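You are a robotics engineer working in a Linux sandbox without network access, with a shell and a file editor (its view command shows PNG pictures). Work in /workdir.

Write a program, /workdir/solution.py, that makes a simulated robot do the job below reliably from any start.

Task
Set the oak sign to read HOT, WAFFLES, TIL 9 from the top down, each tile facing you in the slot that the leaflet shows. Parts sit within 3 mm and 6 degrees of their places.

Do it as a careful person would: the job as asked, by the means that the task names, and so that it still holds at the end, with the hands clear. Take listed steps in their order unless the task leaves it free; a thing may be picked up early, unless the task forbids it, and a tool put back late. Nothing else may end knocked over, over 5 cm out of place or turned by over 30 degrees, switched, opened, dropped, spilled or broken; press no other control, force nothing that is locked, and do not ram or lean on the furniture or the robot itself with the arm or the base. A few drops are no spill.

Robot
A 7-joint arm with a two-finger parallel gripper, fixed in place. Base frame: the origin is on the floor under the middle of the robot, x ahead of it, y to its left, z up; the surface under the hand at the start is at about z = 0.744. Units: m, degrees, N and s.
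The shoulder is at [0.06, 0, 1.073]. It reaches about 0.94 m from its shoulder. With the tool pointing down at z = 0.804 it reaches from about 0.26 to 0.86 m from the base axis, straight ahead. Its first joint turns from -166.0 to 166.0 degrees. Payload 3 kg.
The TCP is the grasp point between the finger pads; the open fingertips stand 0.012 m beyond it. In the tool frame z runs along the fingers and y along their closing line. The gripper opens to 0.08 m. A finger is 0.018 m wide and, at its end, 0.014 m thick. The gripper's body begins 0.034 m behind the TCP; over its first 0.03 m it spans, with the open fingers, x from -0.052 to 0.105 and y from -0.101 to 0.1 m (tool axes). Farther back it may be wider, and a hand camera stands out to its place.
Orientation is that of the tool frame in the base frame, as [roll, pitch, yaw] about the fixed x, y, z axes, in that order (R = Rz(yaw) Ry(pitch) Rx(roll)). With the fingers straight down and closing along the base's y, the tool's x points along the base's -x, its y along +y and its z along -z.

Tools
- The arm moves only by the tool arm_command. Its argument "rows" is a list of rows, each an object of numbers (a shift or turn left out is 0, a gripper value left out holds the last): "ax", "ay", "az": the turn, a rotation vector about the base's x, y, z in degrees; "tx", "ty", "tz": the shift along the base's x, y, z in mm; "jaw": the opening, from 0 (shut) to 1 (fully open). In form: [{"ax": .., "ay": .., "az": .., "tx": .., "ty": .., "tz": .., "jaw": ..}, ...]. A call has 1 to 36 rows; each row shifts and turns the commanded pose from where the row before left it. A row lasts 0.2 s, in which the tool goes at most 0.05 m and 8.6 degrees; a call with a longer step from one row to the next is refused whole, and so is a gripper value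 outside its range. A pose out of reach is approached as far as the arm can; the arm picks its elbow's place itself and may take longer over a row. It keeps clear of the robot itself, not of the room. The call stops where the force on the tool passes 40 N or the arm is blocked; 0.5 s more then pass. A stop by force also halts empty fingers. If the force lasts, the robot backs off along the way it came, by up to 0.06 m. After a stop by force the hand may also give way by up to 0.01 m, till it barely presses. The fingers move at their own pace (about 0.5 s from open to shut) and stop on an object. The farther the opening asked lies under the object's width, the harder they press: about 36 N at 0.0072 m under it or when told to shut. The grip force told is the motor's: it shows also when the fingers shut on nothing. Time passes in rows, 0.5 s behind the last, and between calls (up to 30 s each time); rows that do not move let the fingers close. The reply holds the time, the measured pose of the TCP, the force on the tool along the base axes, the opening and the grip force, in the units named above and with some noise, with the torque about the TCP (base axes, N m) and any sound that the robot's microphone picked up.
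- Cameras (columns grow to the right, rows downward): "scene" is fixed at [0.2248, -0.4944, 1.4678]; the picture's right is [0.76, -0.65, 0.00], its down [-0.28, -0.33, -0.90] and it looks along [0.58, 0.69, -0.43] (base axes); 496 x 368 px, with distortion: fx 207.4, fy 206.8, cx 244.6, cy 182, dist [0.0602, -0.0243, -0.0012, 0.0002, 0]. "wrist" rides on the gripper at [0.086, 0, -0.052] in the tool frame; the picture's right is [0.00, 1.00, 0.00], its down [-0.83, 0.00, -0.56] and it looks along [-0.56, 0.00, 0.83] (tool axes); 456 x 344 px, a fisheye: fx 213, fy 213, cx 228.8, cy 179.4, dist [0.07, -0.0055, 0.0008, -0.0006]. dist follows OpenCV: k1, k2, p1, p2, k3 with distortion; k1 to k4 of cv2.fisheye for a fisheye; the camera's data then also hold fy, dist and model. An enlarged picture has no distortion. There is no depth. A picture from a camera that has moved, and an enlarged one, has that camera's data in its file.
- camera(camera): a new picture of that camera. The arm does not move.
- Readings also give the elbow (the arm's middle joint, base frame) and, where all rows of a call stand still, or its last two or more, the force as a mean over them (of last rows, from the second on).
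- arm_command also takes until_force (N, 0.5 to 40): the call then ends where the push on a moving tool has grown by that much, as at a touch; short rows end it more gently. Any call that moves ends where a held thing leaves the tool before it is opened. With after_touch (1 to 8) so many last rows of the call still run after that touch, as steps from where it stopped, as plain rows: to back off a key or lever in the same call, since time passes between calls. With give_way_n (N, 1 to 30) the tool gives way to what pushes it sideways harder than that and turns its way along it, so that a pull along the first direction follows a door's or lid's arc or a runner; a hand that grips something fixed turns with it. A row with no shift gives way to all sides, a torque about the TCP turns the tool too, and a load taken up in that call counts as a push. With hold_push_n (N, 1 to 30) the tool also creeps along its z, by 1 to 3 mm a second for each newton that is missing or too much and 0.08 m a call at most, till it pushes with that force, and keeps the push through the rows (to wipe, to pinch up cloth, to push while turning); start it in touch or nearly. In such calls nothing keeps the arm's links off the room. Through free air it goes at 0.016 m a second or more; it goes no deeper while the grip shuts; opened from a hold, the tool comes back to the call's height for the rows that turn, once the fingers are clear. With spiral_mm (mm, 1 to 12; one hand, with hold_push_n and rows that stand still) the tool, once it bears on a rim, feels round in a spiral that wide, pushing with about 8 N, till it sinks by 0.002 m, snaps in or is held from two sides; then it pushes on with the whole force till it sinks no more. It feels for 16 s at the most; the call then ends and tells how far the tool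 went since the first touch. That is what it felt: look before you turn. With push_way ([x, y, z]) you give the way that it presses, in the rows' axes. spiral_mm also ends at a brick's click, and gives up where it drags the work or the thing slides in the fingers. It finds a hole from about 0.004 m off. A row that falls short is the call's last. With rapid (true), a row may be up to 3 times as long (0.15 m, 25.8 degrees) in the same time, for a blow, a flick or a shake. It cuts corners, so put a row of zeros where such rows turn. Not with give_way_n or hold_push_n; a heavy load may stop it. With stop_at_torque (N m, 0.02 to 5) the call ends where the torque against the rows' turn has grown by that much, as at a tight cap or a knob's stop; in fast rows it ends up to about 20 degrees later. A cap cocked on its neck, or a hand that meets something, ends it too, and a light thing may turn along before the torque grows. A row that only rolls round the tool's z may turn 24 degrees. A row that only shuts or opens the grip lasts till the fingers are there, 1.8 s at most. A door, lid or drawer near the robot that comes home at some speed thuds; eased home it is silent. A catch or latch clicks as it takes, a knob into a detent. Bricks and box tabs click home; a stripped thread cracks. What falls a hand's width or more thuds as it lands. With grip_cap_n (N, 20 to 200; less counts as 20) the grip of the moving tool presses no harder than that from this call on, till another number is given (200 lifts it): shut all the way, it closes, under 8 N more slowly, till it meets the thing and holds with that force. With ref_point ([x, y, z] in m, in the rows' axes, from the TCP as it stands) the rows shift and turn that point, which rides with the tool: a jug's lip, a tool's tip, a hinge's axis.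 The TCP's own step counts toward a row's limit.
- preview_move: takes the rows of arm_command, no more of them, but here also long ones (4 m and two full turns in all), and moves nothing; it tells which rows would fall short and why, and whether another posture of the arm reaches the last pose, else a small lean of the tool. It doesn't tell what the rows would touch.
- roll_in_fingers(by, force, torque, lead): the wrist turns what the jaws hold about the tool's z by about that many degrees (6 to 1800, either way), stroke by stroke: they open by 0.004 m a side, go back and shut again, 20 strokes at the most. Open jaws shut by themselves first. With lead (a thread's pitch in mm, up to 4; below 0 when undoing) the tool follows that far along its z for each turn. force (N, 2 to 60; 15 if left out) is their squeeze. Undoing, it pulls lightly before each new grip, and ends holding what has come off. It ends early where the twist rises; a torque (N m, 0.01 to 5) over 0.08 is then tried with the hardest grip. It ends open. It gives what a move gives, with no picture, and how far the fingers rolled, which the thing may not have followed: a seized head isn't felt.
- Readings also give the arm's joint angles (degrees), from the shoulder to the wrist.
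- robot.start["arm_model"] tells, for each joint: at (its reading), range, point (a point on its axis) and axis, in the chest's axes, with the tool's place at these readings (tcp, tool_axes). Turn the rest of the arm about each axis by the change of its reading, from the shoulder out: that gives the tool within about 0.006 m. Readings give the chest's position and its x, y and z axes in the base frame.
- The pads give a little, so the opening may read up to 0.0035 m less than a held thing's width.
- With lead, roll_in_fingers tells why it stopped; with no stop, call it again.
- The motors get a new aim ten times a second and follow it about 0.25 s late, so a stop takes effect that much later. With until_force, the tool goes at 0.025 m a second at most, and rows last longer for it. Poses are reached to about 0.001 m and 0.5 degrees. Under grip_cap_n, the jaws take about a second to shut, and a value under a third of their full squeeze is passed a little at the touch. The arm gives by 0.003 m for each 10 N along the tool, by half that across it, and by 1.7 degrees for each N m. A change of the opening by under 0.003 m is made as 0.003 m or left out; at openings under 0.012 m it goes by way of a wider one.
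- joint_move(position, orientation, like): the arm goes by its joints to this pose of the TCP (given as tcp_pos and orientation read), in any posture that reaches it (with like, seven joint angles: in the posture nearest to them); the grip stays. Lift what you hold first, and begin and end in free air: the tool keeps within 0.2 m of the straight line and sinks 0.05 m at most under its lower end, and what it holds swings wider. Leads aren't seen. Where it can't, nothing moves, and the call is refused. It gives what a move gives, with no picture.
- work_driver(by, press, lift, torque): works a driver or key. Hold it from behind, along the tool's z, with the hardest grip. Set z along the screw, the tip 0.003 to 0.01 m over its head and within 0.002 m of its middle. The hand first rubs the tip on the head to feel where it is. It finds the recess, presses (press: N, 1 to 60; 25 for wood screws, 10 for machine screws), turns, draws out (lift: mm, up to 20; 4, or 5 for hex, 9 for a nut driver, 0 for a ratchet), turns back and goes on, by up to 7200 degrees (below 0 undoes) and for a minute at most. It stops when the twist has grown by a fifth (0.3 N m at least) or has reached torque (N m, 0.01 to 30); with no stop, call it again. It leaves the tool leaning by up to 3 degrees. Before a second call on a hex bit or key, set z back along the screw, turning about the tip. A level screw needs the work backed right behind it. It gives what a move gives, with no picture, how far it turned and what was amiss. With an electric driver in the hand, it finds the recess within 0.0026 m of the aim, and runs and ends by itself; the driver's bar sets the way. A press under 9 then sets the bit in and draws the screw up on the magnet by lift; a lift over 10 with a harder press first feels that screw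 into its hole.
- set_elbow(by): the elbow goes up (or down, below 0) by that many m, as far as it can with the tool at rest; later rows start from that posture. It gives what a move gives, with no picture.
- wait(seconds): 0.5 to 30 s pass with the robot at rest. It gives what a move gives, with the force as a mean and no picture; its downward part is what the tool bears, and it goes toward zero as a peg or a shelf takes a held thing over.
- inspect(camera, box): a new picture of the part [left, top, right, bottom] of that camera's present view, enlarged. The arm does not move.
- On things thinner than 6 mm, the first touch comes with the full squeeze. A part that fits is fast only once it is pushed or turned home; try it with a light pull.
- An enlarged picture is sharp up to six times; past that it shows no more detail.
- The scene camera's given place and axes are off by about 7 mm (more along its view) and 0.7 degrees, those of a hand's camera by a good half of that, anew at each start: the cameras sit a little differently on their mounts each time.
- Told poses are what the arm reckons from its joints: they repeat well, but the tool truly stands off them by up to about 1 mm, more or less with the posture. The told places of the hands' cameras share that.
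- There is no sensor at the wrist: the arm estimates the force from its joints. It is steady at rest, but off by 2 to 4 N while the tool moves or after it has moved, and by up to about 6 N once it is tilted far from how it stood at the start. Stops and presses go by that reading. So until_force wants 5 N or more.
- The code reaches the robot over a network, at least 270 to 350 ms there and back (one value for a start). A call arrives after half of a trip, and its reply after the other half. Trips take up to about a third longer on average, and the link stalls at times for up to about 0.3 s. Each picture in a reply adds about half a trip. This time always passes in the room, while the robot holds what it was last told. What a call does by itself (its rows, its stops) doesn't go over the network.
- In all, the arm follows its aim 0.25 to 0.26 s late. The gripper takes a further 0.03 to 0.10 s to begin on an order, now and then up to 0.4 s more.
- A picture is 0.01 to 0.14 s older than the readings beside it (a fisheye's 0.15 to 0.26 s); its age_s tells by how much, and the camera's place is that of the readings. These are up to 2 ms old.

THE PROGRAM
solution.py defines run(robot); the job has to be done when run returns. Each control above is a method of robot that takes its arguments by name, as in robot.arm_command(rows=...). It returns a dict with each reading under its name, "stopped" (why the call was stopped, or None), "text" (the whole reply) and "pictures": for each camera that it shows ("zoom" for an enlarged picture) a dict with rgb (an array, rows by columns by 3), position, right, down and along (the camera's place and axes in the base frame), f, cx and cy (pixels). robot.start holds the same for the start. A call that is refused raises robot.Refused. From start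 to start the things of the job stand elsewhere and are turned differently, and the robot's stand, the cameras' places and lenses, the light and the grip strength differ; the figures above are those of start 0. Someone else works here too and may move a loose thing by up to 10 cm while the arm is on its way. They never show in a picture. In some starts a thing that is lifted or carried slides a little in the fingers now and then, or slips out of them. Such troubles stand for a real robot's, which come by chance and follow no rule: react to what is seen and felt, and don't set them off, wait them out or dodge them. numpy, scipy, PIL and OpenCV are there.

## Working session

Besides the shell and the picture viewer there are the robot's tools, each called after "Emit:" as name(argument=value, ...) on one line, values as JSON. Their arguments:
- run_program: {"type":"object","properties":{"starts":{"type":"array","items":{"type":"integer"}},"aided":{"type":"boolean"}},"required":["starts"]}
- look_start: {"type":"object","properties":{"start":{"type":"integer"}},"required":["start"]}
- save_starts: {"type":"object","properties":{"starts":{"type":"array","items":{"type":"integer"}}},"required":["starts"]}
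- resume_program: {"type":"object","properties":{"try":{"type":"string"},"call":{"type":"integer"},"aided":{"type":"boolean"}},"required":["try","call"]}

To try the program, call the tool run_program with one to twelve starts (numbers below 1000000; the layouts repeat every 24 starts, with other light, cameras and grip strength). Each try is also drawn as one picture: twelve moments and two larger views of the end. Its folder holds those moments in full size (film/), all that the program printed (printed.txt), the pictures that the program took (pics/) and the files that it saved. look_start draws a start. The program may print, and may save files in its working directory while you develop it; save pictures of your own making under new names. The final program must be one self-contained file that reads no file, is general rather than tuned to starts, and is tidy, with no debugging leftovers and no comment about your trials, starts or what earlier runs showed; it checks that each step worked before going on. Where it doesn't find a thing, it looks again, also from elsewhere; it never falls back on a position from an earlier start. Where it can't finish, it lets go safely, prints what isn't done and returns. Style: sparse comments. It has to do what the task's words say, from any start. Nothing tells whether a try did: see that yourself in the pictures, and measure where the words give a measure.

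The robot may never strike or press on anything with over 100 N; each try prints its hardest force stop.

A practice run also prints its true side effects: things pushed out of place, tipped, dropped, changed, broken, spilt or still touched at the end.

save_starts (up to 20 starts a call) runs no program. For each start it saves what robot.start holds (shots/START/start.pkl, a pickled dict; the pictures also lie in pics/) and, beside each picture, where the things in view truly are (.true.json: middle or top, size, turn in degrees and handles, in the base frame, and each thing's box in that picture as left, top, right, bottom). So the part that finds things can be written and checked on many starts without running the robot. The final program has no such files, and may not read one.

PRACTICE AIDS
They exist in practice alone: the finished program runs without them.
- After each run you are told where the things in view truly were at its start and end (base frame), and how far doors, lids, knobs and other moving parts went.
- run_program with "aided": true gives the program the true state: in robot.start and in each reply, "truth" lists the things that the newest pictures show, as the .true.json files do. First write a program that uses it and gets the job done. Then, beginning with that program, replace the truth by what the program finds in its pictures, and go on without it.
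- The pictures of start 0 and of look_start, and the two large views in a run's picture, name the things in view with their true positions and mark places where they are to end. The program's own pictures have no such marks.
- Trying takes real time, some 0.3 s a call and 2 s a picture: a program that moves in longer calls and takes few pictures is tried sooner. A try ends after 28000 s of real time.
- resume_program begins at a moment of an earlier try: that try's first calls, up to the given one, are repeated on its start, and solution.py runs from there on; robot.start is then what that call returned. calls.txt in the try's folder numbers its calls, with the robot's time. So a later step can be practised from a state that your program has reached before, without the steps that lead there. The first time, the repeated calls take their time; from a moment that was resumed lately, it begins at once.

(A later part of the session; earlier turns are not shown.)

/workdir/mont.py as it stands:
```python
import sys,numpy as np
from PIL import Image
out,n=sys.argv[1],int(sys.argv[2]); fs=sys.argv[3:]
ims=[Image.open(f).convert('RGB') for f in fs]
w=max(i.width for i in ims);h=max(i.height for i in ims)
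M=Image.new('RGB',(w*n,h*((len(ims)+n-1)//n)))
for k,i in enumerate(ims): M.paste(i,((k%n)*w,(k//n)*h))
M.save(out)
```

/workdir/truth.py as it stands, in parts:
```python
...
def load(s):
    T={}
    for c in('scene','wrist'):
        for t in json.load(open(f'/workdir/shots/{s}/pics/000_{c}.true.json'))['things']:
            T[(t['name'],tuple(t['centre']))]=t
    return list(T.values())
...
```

Emit:
run_program(starts=[7,16,18,22,23,6], aided=true)

```text
start 7: the program ran to its end; ended at 19 s after 13 calls; force stops 0; side effects: none; picture: runs/009_start7/film.png
truly, at the start (base frame, m): oak sign stand middle [0.751, 0.008, 0.8], turned -93.0 degrees; letter a tile middle [1.043, -0.011, 0.783], turned -172.0 degrees; letter e tile middle [0.987, -0.019, 0.783], turned -172.0 degrees; letter f tile middle [0.932, -0.026, 0.783], turned -172.0 degrees; letter f tile middle [1.033, 0.059, 0.783], turned -172.0 degrees; letter h tile middle [0.978, 0.051, 0.783], turned -172.0 degrees; letter i tile middle [0.922, 0.043, 0.783], turned -172.0 degrees; letter l tile middle [1.023, 0.128, 0.783], turned -172.0 degrees; letter l tile middle [0.968, 0.12, 0.783], turned -172.0 degrees; letter o tile middle [0.501, 0.072, 0.783], turned -160.0 degrees; letter s tile middle [0.395, 0.034, 0.783], turned -160.0 degrees; letter t tile middle [0.477, 0.138, 0.783], turned -160.0 degrees; letter t tile middle [0.424, 0.119, 0.783], turned -160.0 degrees; letter w tile middle [0.372, 0.1, 0.783], turned -160.0 degrees; number nine tile middle [0.401, 0.185, 0.783], turned -160.0 degrees; number six tile middle [0.453, 0.204, 0.783], turned -160.0 degrees
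truly, at the end (base frame, m): oak sign stand middle [0.751, 0.008, 0.8], turned -93.0 degrees; letter a tile middle [1.043, -0.011, 0.783], turned -172.0 degrees; letter e tile middle [0.987, -0.019, 0.783], turned -172.0 degrees; letter f tile middle [0.932, -0.026, 0.783], turned -172.0 degrees; letter f tile middle [1.033, 0.059, 0.783], turned -172.0 degrees; letter h tile middle [0.978, 0.051, 0.783], turned -172.0 degrees; letter i tile middle [0.922, 0.043, 0.783], turned -172.0 degrees; letter l tile middle [1.023, 0.128, 0.783], turned -172.0 degrees; letter l tile middle [0.968, 0.12, 0.783], turned -172.0 degrees; letter o tile middle [0.501, 0.072, 0.783], turned -160.0 degrees; letter s tile middle [0.395, 0.034, 0.783], turned -160.0 degrees; letter t tile middle [0.477, 0.138, 0.783], turned -160.0 degrees; letter t tile middle [0.424, 0.119, 0.783], turned -160.0 degrees; letter w tile middle [0.372, 0.1, 0.783], turned -160.0 degrees; number nine tile middle [0.401, 0.185, 0.783], turned -160.0 degrees; letter m tile middle [0.912, 0.112, 0.783], turned -172.0 degrees

start 16: the program ran to its end; ended at 20 s after 14 calls; force stops 0; side effects: none; picture: runs/009_start16/film.png
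truly, at the start (base frame, m): oak sign stand middle [0.586, 0.588, 0.796], turned 46.0 degrees; letter a tile middle [0.679, 0.252, 0.779], turned 104.0 degrees; letter e tile middle [0.665, 0.307, 0.779], turned 104.0 degrees; letter f tile middle [0.652, 0.361, 0.779], turned 104.0 degrees; letter f tile middle [0.747, 0.269, 0.779], turned 104.0 degrees; letter h tile middle [0.733, 0.324, 0.779], turned 104.0 degrees; letter i tile middle [0.72, 0.378, 0.779], turned 104.0 degrees; letter l tile middle [0.815, 0.286, 0.779], turned 104.0 degrees; letter l tile middle [0.801, 0.34, 0.779], turned 104.0 degrees; letter o tile middle [0.328, 0.645, 0.779], turned 130.0 degrees; letter s tile middle [0.257, 0.731, 0.779], turned 130.0 degrees; letter t tile middle [0.382, 0.69, 0.779], turned 130.0 degrees; letter t tile middle [0.346, 0.733, 0.779], turned 130.0 degrees; letter w tile middle [0.311, 0.776, 0.779], turned 130.0 degrees; number nine tile middle [0.4, 0.778, 0.779], turned 130.0 degrees; waffle sign leaflet middle [0.216, 0.453, 0.877], turned 144.0 degrees
truly, at the end (base frame, m): oak sign stand middle [0.586, 0.588, 0.796], turned 46.0 degrees; letter a tile middle [0.679, 0.252, 0.779], turned 104.0 degrees; letter e tile middle [0.665, 0.307, 0.779], turned 104.0 degrees; letter f tile middle [0.652, 0.361, 0.779], turned 104.0 degrees; letter f tile middle [0.747, 0.269, 0.779], turned 104.0 degrees; letter h tile middle [0.733, 0.324, 0.779], turned 104.0 degrees; letter i tile middle [0.72, 0.378, 0.779], turned 104.0 degrees; letter l tile middle [0.815, 0.286, 0.779], turned 104.0 degrees; letter l tile middle [0.801, 0.34, 0.779], turned 104.0 degrees; letter o tile middle [0.328, 0.645, 0.779], turned 130.0 degrees; letter s tile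 middle [0.257, 0.731, 0.779], turned 130.0 degrees; letter t tile middle [0.382, 0.69, 0.779], turned 130.0 degrees; letter t tile middle [0.346, 0.733, 0.779], turned 130.0 degrees; letter w tile middle [0.311, 0.776, 0.779], turned 130.0 degrees; number nine tile middle [0.4, 0.778, 0.779], turned 130.0 degrees; waffle sign leaflet middle [0.216, 0.453, 0.877], turned 144.0 degrees

start 18: the program ran to its end; ended at 20 s after 14 calls; force stops 0; side effects: none; picture: runs/009_start18/film.png
truly, at the start (base frame, m): oak sign stand middle [0.706, 0.46, 0.796], turned 21.0 degrees; letter a tile middle [0.849, 0.087, 0.78], turned 167.0 degrees; letter e tile middle [0.794, 0.099, 0.78], turned 167.0 degrees; letter f tile middle [0.739, 0.111, 0.78], turned 167.0 degrees; letter f tile middle [0.864, 0.155, 0.78], turned 167.0 degrees; letter h tile middle [0.809, 0.167, 0.78], turned 167.0 degrees; letter i tile middle [0.755, 0.18, 0.78], turned 167.0 degrees; letter l tile middle [0.879, 0.223, 0.78], turned 167.0 degrees; letter l tile middle [0.825, 0.236, 0.78], turned 167.0 degrees; letter o tile middle [0.439, 0.565, 0.78], turned 114.0 degrees; letter s tile middle [0.393, 0.667, 0.78], turned 114.0 degrees; letter t tile middle [0.503, 0.594, 0.78], turned 114.0 degrees; letter t tile middle [0.48, 0.645, 0.78], turned 114.0 degrees; letter w tile middle [0.457, 0.696, 0.78], turned 114.0 degrees; number nine tile middle [0.544, 0.674, 0.78], turned 114.0 degrees; waffle sign leaflet middle [0.311, 0.366, 0.877], turned 147.0 degrees
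truly, at the end (base frame, m): oak sign stand middle [0.706, 0.46, 0.796], turned 21.0 degrees; letter a tile middle [0.849, 0.087, 0.78], turned 167.0 degrees; letter e tile middle [0.794, 0.099, 0.78], turned 167.0 degrees; letter f tile middle [0.739, 0.111, 0.78], turned 167.0 degrees; letter f tile middle [0.864, 0.155, 0.78], turned 167.0 degrees; letter h tile middle [0.809, 0.167, 0.78], turned 167.0 degrees; letter i tile middle [0.755, 0.18, 0.78], turned 167.0 degrees; letter l tile middle [0.879, 0.223, 0.78], turned 167.0 degrees; letter l tile middle [0.825, 0.236, 0.78], turned 167.0 degrees; letter o tile middle [0.439, 0.565, 0.78], turned 114.0 degrees; letter s tile middle [0.393, 0.667, 0.78], turned 114.0 degrees; letter t tile middle [0.503, 0.594, 0.78], turned 114.0 degrees; letter t tile middle [0.48, 0.645, 0.78], turned 114.0 degrees; letter w tile middle [0.457, 0.696, 0.78], turned 114.0 degrees; number nine tile middle [0.544, 0.674, 0.78], turned 114.0 degrees; letter m tile middle [0.77, 0.248, 0.78], turned 167.0 degrees

start 22: the program ran to its end; ended at 20 s after 13 calls; force stops 0; side effects: none; picture: runs/009_start22/film.png
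truly, at the start (base frame, m): oak sign stand middle [0.801, -0.136, 0.787], turned -15.0 degrees; letter a tile middle [0.461, -0.478, 0.77], turned 49.0 degrees; letter e tile middle [0.498, -0.436, 0.77], turned 49.0 degrees; letter f tile middle [0.535, -0.394, 0.77], turned 49.0 degrees; letter f tile middle [0.514, -0.524, 0.77], turned 49.0 degrees; letter h tile middle [0.551, -0.482, 0.77], turned 49.0 degrees; letter i tile middle [0.588, -0.44, 0.77], turned 49.0 degrees; letter l tile middle [0.566, -0.571, 0.77], turned 49.0 degrees; letter l tile middle [0.603, -0.529, 0.77], turned 49.0 degrees; letter o tile middle [0.704, 0.042, 0.77], turned 101.0 degrees; letter s tile middle [0.683, 0.152, 0.77], turned 101.0 degrees; letter t tile middle [0.772, 0.055, 0.77], turned 101.0 degrees; letter t tile middle [0.762, 0.11, 0.77], turned 101.0 degrees; letter w tile middle [0.752, 0.165, 0.77], turned 101.0 degrees; number nine tile middle [0.831, 0.123, 0.77], turned 101.0 degrees
truly, at the end (base frame, m): oak sign stand middle [0.801, -0.136, 0.787], turned -15.0 degrees; letter a tile middle [0.461, -0.478, 0.77], turned 49.0 degrees; letter e tile middle [0.498, -0.436, 0.77], turned 49.0 degrees; letter f tile middle [0.535, -0.394, 0.77], turned 49.0 degrees; letter f tile middle [0.514, -0.524, 0.77], turned 49.0 degrees; letter h tile middle [0.551, -0.482, 0.77], turned 49.0 degrees; letter i tile middle [0.588, -0.44, 0.77], turned 49.0 degrees; letter l tile middle [0.566, -0.571, 0.77], turned 49.0 degrees; letter l tile middle [0.603, -0.529, 0.77], turned 49.0 degrees; letter o tile middle [0.704, 0.042, 0.77], turned 101.0 degrees; letter s tile middle [0.683, 0.152, 0.77], turned 101.0 degrees; letter t tile middle [0.772, 0.055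, 0.77], turned 101.0 degrees; letter t tile middle [0.762, 0.11, 0.77], turned 101.0 degrees; letter w tile middle [0.752, 0.165, 0.77], turned 101.0 degrees; number nine tile middle [0.831, 0.123, 0.77], turned 101.0 degrees; number six tile middle [0.841, 0.068, 0.77], turned 101.0 degrees

start 23: the program ran to its end; ended at 22 s after 14 calls; force stops 0; side effects: none; picture: runs/009_start23/film.png
truly, at the start (base frame, m): oak sign stand middle [0.817, -0.025, 0.798], turned 5.0 degrees; letter a tile middle [0.572, -0.319, 0.781], turned 87.0 degrees; letter e tile middle [0.575, -0.263, 0.781], turned 87.0 degrees; letter f tile middle [0.578, -0.207, 0.781], turned 87.0 degrees; letter f tile middle [0.642, -0.323, 0.781], turned 87.0 degrees; letter h tile middle [0.645, -0.267, 0.781], turned 87.0 degrees; letter i tile middle [0.648, -0.211, 0.781], turned 87.0 degrees; letter l tile middle [0.711, -0.327, 0.781], turned 87.0 degrees; letter l tile middle [0.715, -0.272, 0.781], turned 87.0 degrees; letter o tile middle [0.58, 0.139, 0.781], turned 78.0 degrees; letter s tile middle [0.603, 0.249, 0.781], turned 78.0 degrees; letter t tile middle [0.649, 0.125, 0.781], turned 78.0 degrees; letter t tile middle [0.66, 0.18, 0.781], turned 78.0 degrees; letter w tile middle [0.671, 0.235, 0.781], turned 78.0 degrees; number nine tile middle [0.729, 0.166, 0.781], turned 78.0 degrees; waffle sign leaflet middle [0.393, 0.229, 0.878], turned 89.0 degrees
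truly, at the end (base frame, m): oak sign stand middle [0.817, -0.025, 0.798], turned 5.0 degrees; letter a tile middle [0.572, -0.319, 0.781], turned 87.0 degrees; letter e tile middle [0.575, -0.263, 0.781], turned 87.0 degrees; letter f tile middle [0.578, -0.207, 0.781], turned 87.0 degrees; letter f tile middle [0.642, -0.323, 0.781], turned 87.0 degrees; letter h tile middle [0.645, -0.267, 0.781], turned 87.0 degrees; letter i tile middle [0.648, -0.211, 0.781], turned 87.0 degrees; letter l tile middle [0.711, -0.327, 0.781], turned 87.0 degrees; letter l tile middle [0.715, -0.272, 0.781], turned 87.0 degrees; letter o tile middle [0.58, 0.139, 0.781], turned 78.0 degrees; letter s tile middle [0.603, 0.249, 0.781], turned 78.0 degrees; letter t tile middle [0.649, 0.125, 0.781], turned 78.0 degrees; letter t tile middle [0.66, 0.18, 0.781], turned 78.0 degrees; letter w tile middle [0.671, 0.235, 0.781], turned 78.0 degrees; number nine tile middle [0.729, 0.166, 0.781], turned 78.0 degrees; number six tile middle [0.717, 0.111, 0.781], turned 78.0 degrees

start 6: the program ran to its end; ended at 21 s after 13 calls; force stops 0; side effects: none; picture: runs/009_start6/film.png
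truly, at the start (base frame, m): oak sign stand middle [0.58, 0.545, 0.797], turned -127.0 degrees; letter a tile middle [0.729, 0.218, 0.78], turned 123.0 degrees; letter e tile middle [0.699, 0.266, 0.78], turned 123.0 degrees; letter f tile middle [0.668, 0.313, 0.78], turned 123.0 degrees; letter f tile middle [0.788, 0.256, 0.78], turned 123.0 degrees; letter h tile middle [0.758, 0.303, 0.78], turned 123.0 degrees; letter i tile middle [0.727, 0.35, 0.78], turned 123.0 degrees; letter l tile middle [0.847, 0.294, 0.78], turned 123.0 degrees; letter l tile middle [0.817, 0.341, 0.78], turned 123.0 degrees; letter o tile middle [0.372, 0.658, 0.78], turned 157.0 degrees; letter s tile middle [0.269, 0.702, 0.78], turned 157.0 degrees; letter t tile middle [0.399, 0.723, 0.78], turned 157.0 degrees; letter t tile middle [0.348, 0.744, 0.78], turned 157.0 degrees; letter w tile middle [0.296, 0.766, 0.78], turned 157.0 degrees; number nine tile middle [0.375, 0.809, 0.78], turned 157.0 degrees; tile holder middle [0.758, 0.303, 0.754], turned 123.0 degrees
truly, at the end (base frame, m): oak sign stand middle [0.58, 0.545, 0.797], turned -127.0 degrees; letter a tile middle [0.729, 0.218, 0.78], turned 123.0 degrees; letter e tile middle [0.699, 0.266, 0.78], turned 123.0 degrees; letter f tile middle [0.668, 0.313, 0.78], turned 123.0 degrees; letter f tile middle [0.788, 0.256, 0.78], turned 123.0 degrees; letter h tile middle [0.758, 0.303, 0.78], turned 123.0 degrees; letter i tile middle [0.727, 0.35, 0.78], turned 123.0 degrees; letter l tile middle [0.847, 0.294, 0.78], turned 123.0 degrees; letter l tile middle [0.817, 0.341, 0.78], turned 123.0 degrees; letter o tile middle [0.372, 0.658, 0.78], turned 157.0 degrees; letter s tile middle [0.269, 0.702,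 0.78], turned 157.0 degrees; letter t tile middle [0.399, 0.723, 0.78], turned 157.0 degrees; letter t tile middle [0.348, 0.744, 0.78], turned 157.0 degrees; letter w tile middle [0.296, 0.766, 0.78], turned 157.0 degrees; number nine tile middle [0.375, 0.809, 0.78], turned 157.0 degrees
```

```bash
cd /workdir; python mont.py pics/a.png 4 $(for s in 7 16 22; do ls runs/009_start$s/pics/*wrist.png | sed -n '2p;5p;6p'; ls runs/009_start$s/pics/*scene.png | sed -n 3p; done) runs/009*/pics/*zoom.png
```

```text
(no output)
```

View /workdir/pics/a.png

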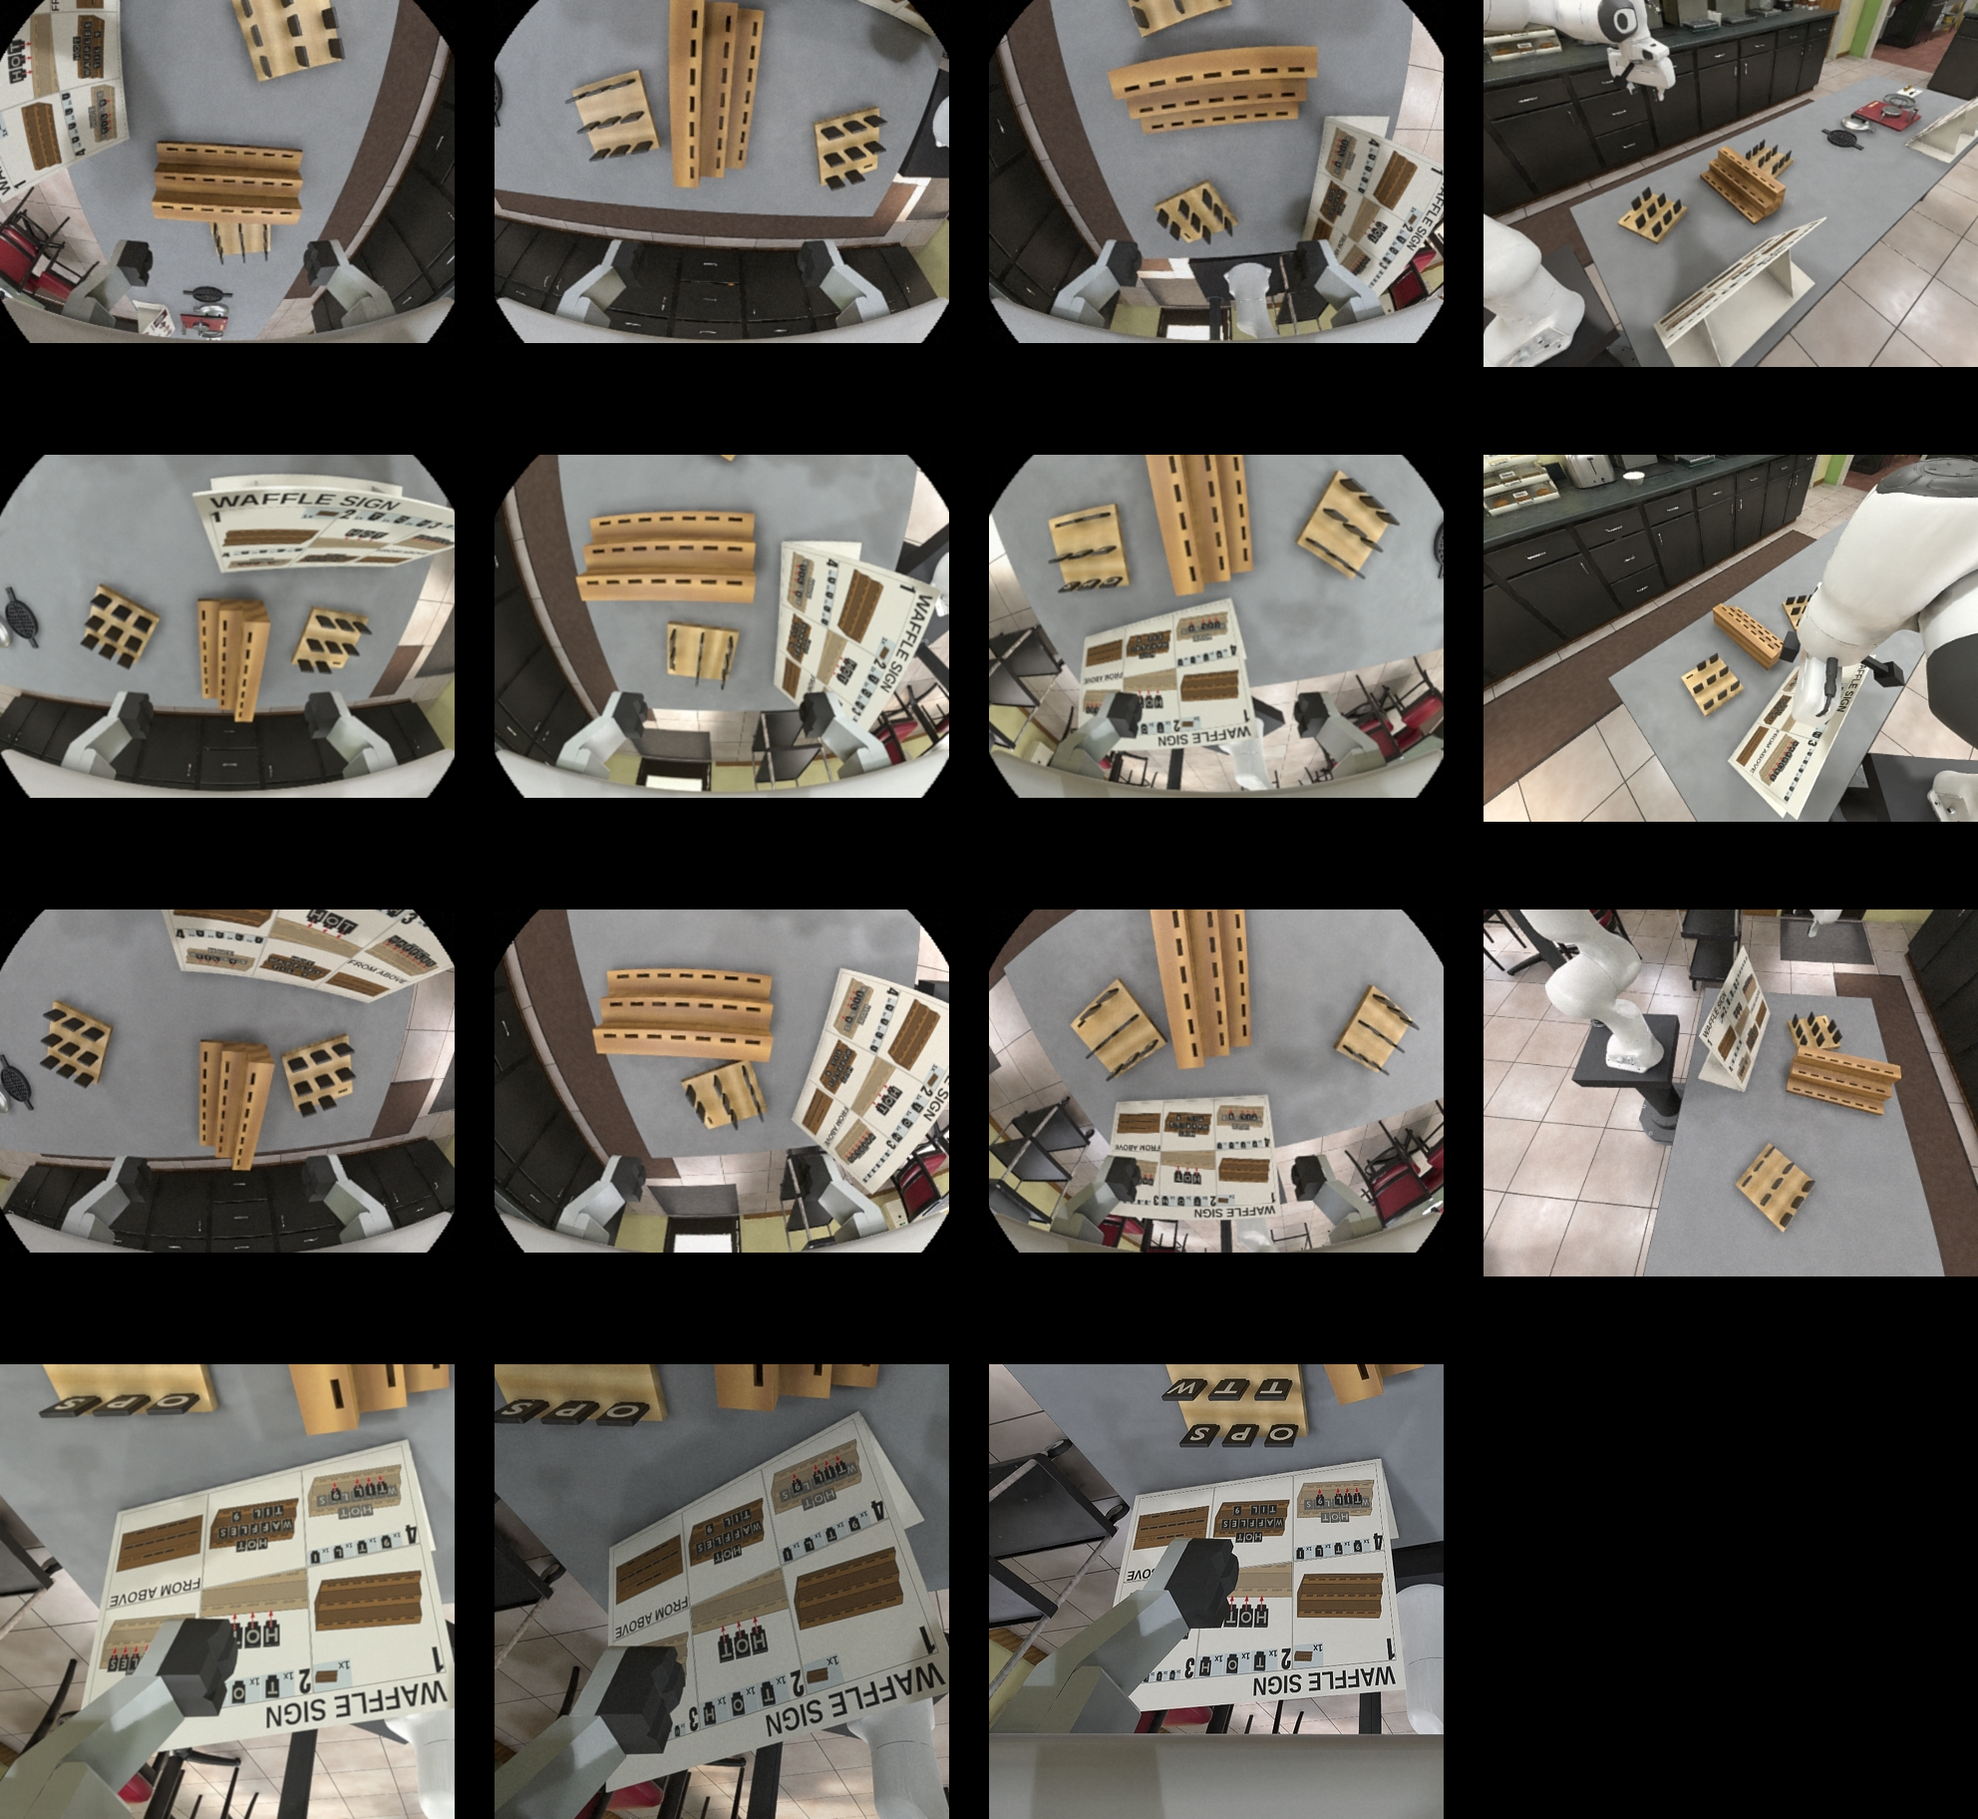

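```bash
cd /workdir; cat > rect.py <<'E'
import pickle,numpy as np,cv2
from scipy.spatial.transform import Rotation as Ro
from PIL import Image
def proj(p,X,c=0):
    A=np.array([p['right'],p['down'],p['along']]); Y=(X-p['position'])@A.T-c
    return (Y[...,:2]/Y[...,2:]*p['f']+[p['cx']-.5,p['cy']-.5]).astype(np.float32)
ims=[]
for s in (16,23):
    r=pickle.load(open(f'runs/009_start{s}/log.pkl','rb'))[-1][1]; p=r['pictures']['zoom']; t=[t for t in r['truth'] if 'leaflet' in t['name']][0]
    a,b=np.meshgrid(np.arange(-.23,.23,.0005),np.arange(.32,-.02,-.0005)); e=np.radians(62)
    X=np.stack([a,-.0965+b*np.cos(e),.002+b*np.sin(e)],-1)@Ro.from_euler('z',t['yaw'],degrees=True).as_matrix().T+[*t['centre'][:2],t['foot_top_z'][0]]
    im=cv2.remap(p['rgb'],proj(p,X),None,cv2.INTER_CUBIC)
    for x in range(-200,201,50): cv2.line(im,((x+230)*2,0),((x+230)*2,12),(255,0,0)); cv2.putText(im,str(x),((x+230)*2-10,25),0,.4,(255,0,0))
    for y in range(0,301,50): cv2.line(im,(0,(320-y)*2),(12,(320-y)*2),(255,0,0)); cv2.putText(im,str(y),(14,(320-y)*2+4),0,.4,(255,0,0))
    ims.append(im)
L=pickle.load(open('runs/005_start9/log.pkl','rb')); Z=[r['pictures']['zoom'] for t,r in L if t=='zoom']
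T=[]
for p,c,yaw in ((Z[0],[.502,.419,.737],-67),(Z[-1],[.0735,.694,.737],-18)):
    for r in range(3):
        for k in range(3):
            a,b=np.meshgrid(np.arange(-.025,.025,.00025)[:200],np.arange(.075,.015,-.00025)[:240])
            X=np.stack([a+(k-1)*.056,0*a+(1-r)*.07-.0035,b],-1)@Ro.from_euler('z',yaw,degrees=True).as_matrix().T+c
            T.append(cv2.remap(p['rgb'],proj(p,X,np.array([-.0003,-.001,-.002])),None,cv2.INTER_CUBIC))
A=np.hstack(ims); B=np.vstack([np.hstack(T[:9]),np.hstack(T[9:])])
Image.fromarray(np.vstack([A[:,:1800],B])).save('pics/a.png')
E
python rect.py
```

```text
Traceback (most recent call last):
  File "/workdir/rect.py", line 9, in <module>
    r=pickle.load(open(f'runs/009_start{s}/log.pkl','rb'))[-1][1]; p=r['pictures']['zoom']; t=[t for t in r['truth'] if 'leaflet' in t['name']][0]
                                                                                              ~~~~~~~~~~~~~~~~~~~~~~~~~~~~~~~~~~~~~~~~~~~~~~~~~^^^
IndexError: list index out of range
```

View /workdir/pics/a.png

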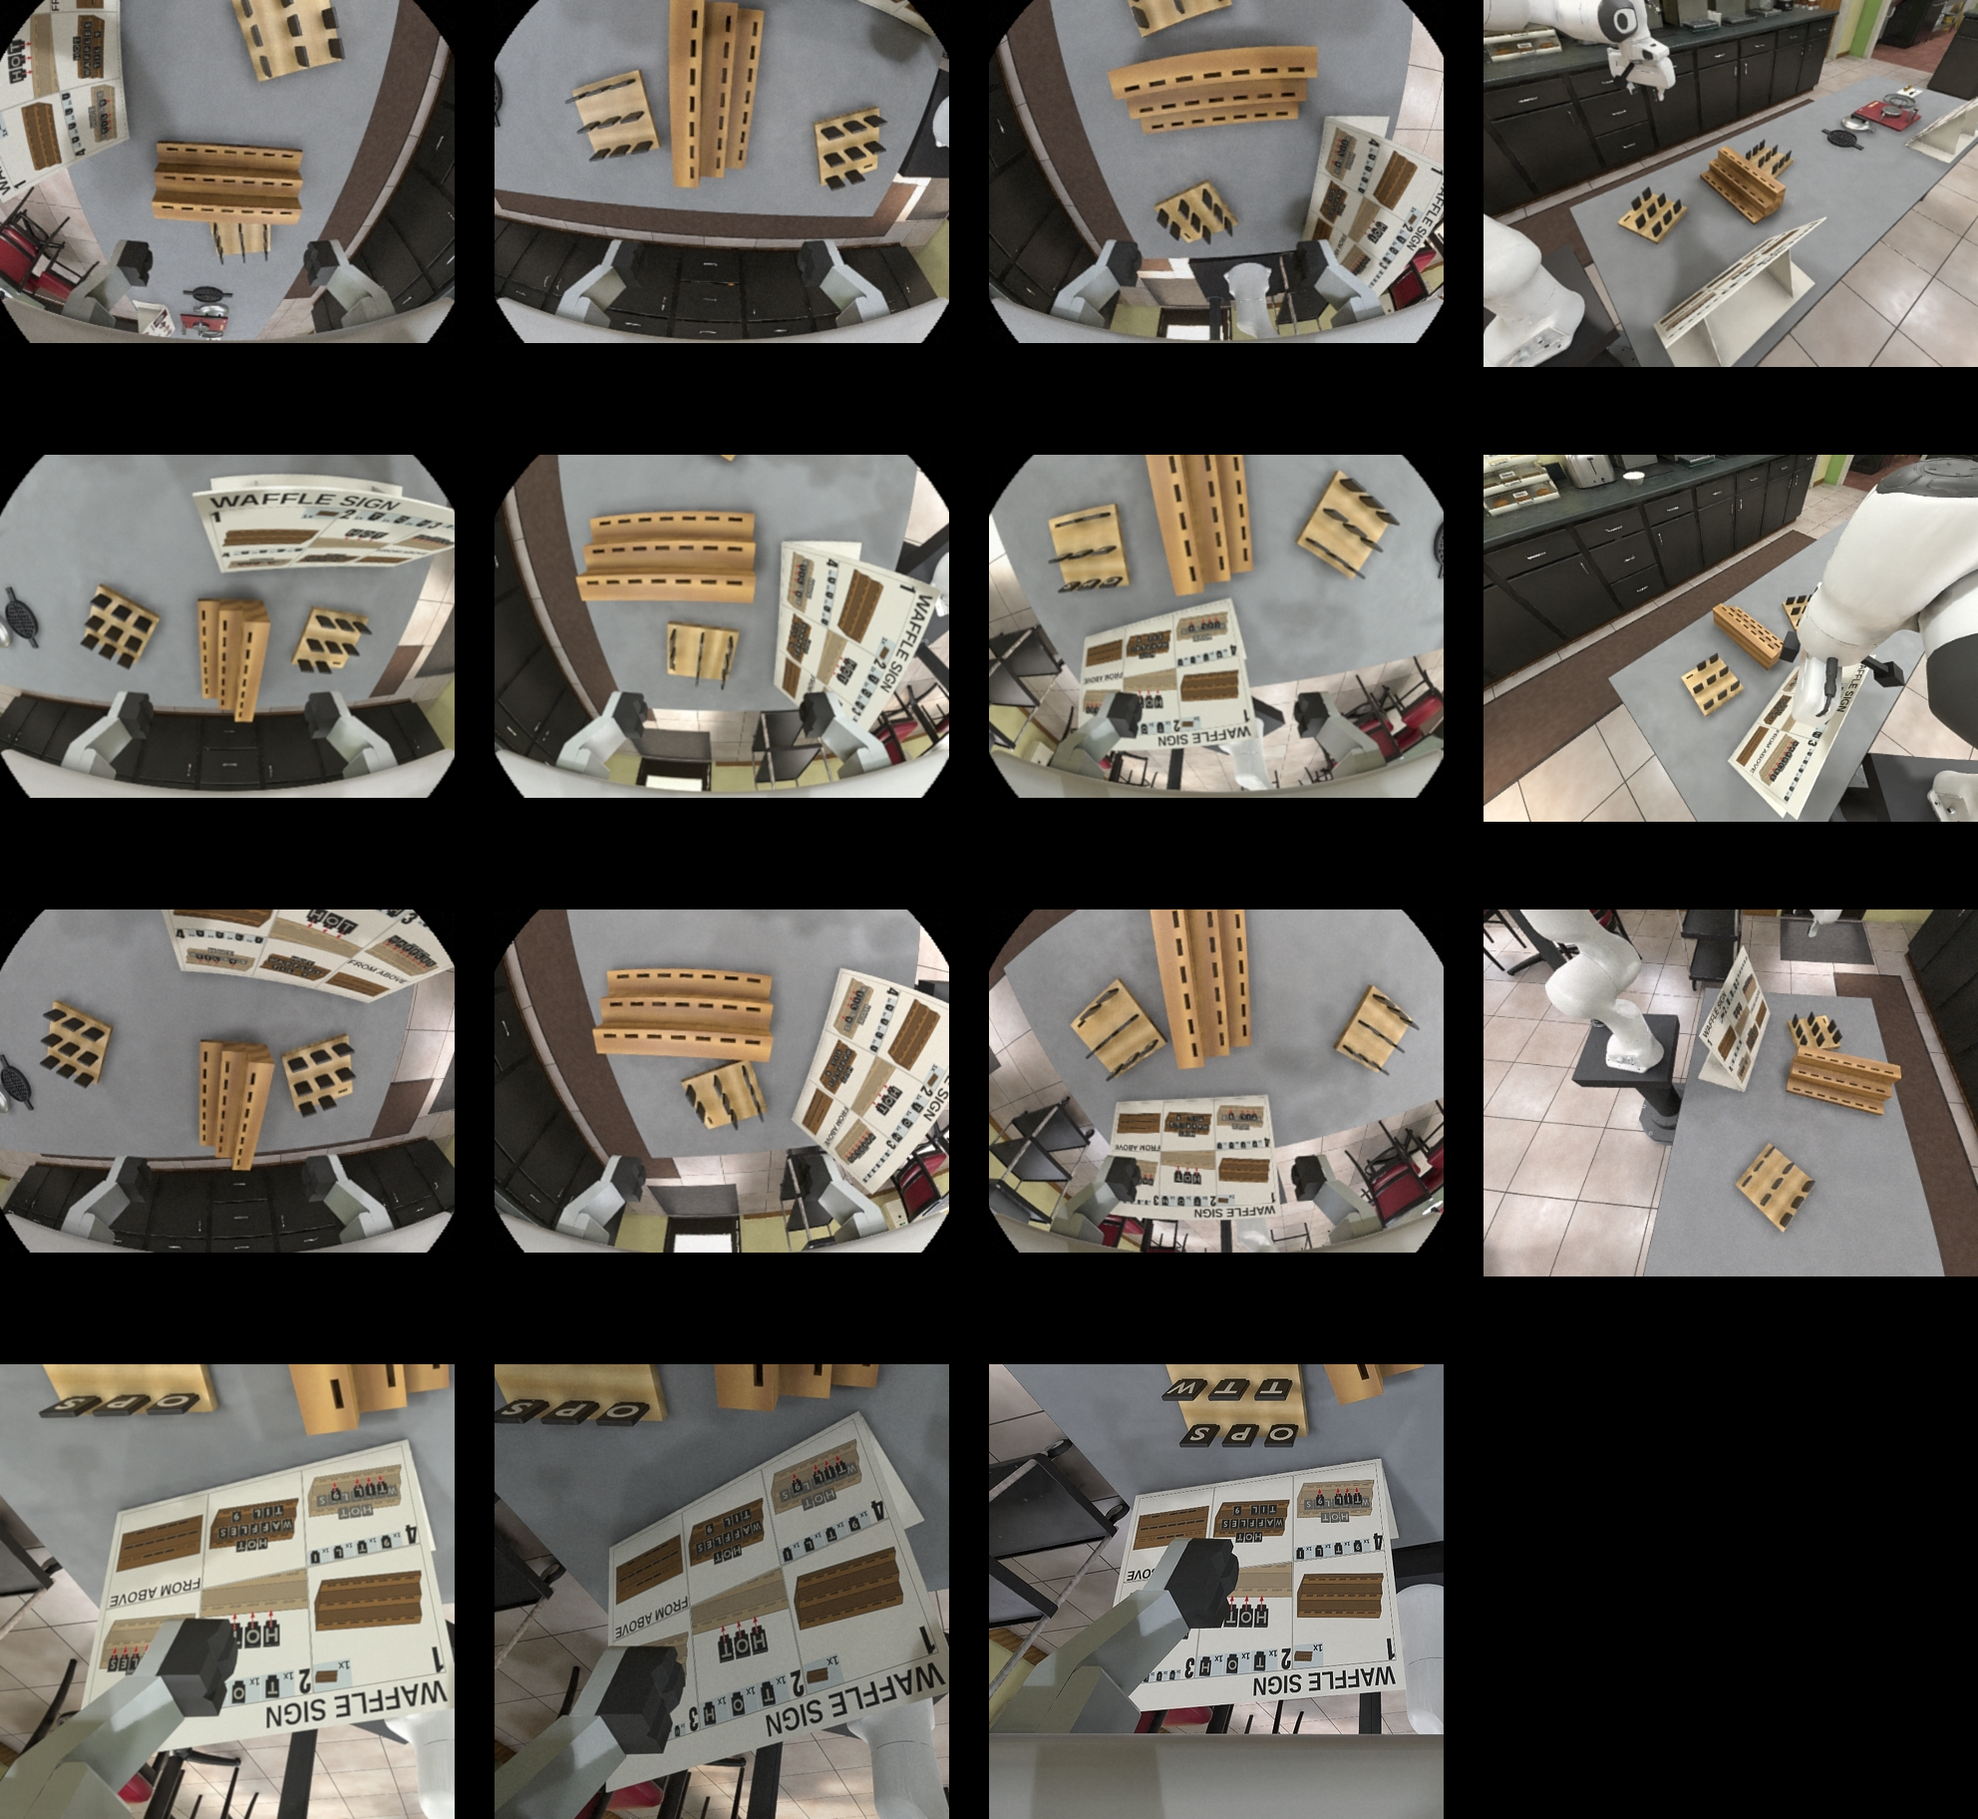

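```bash
cd /workdir; sed -i "s/for t in r\['truth'\] if/for t in __import__('truth').load(s) if/; s#pics/a.png#pics/rect.png#" rect.py; python rect.py
```

```text
(no output)
```

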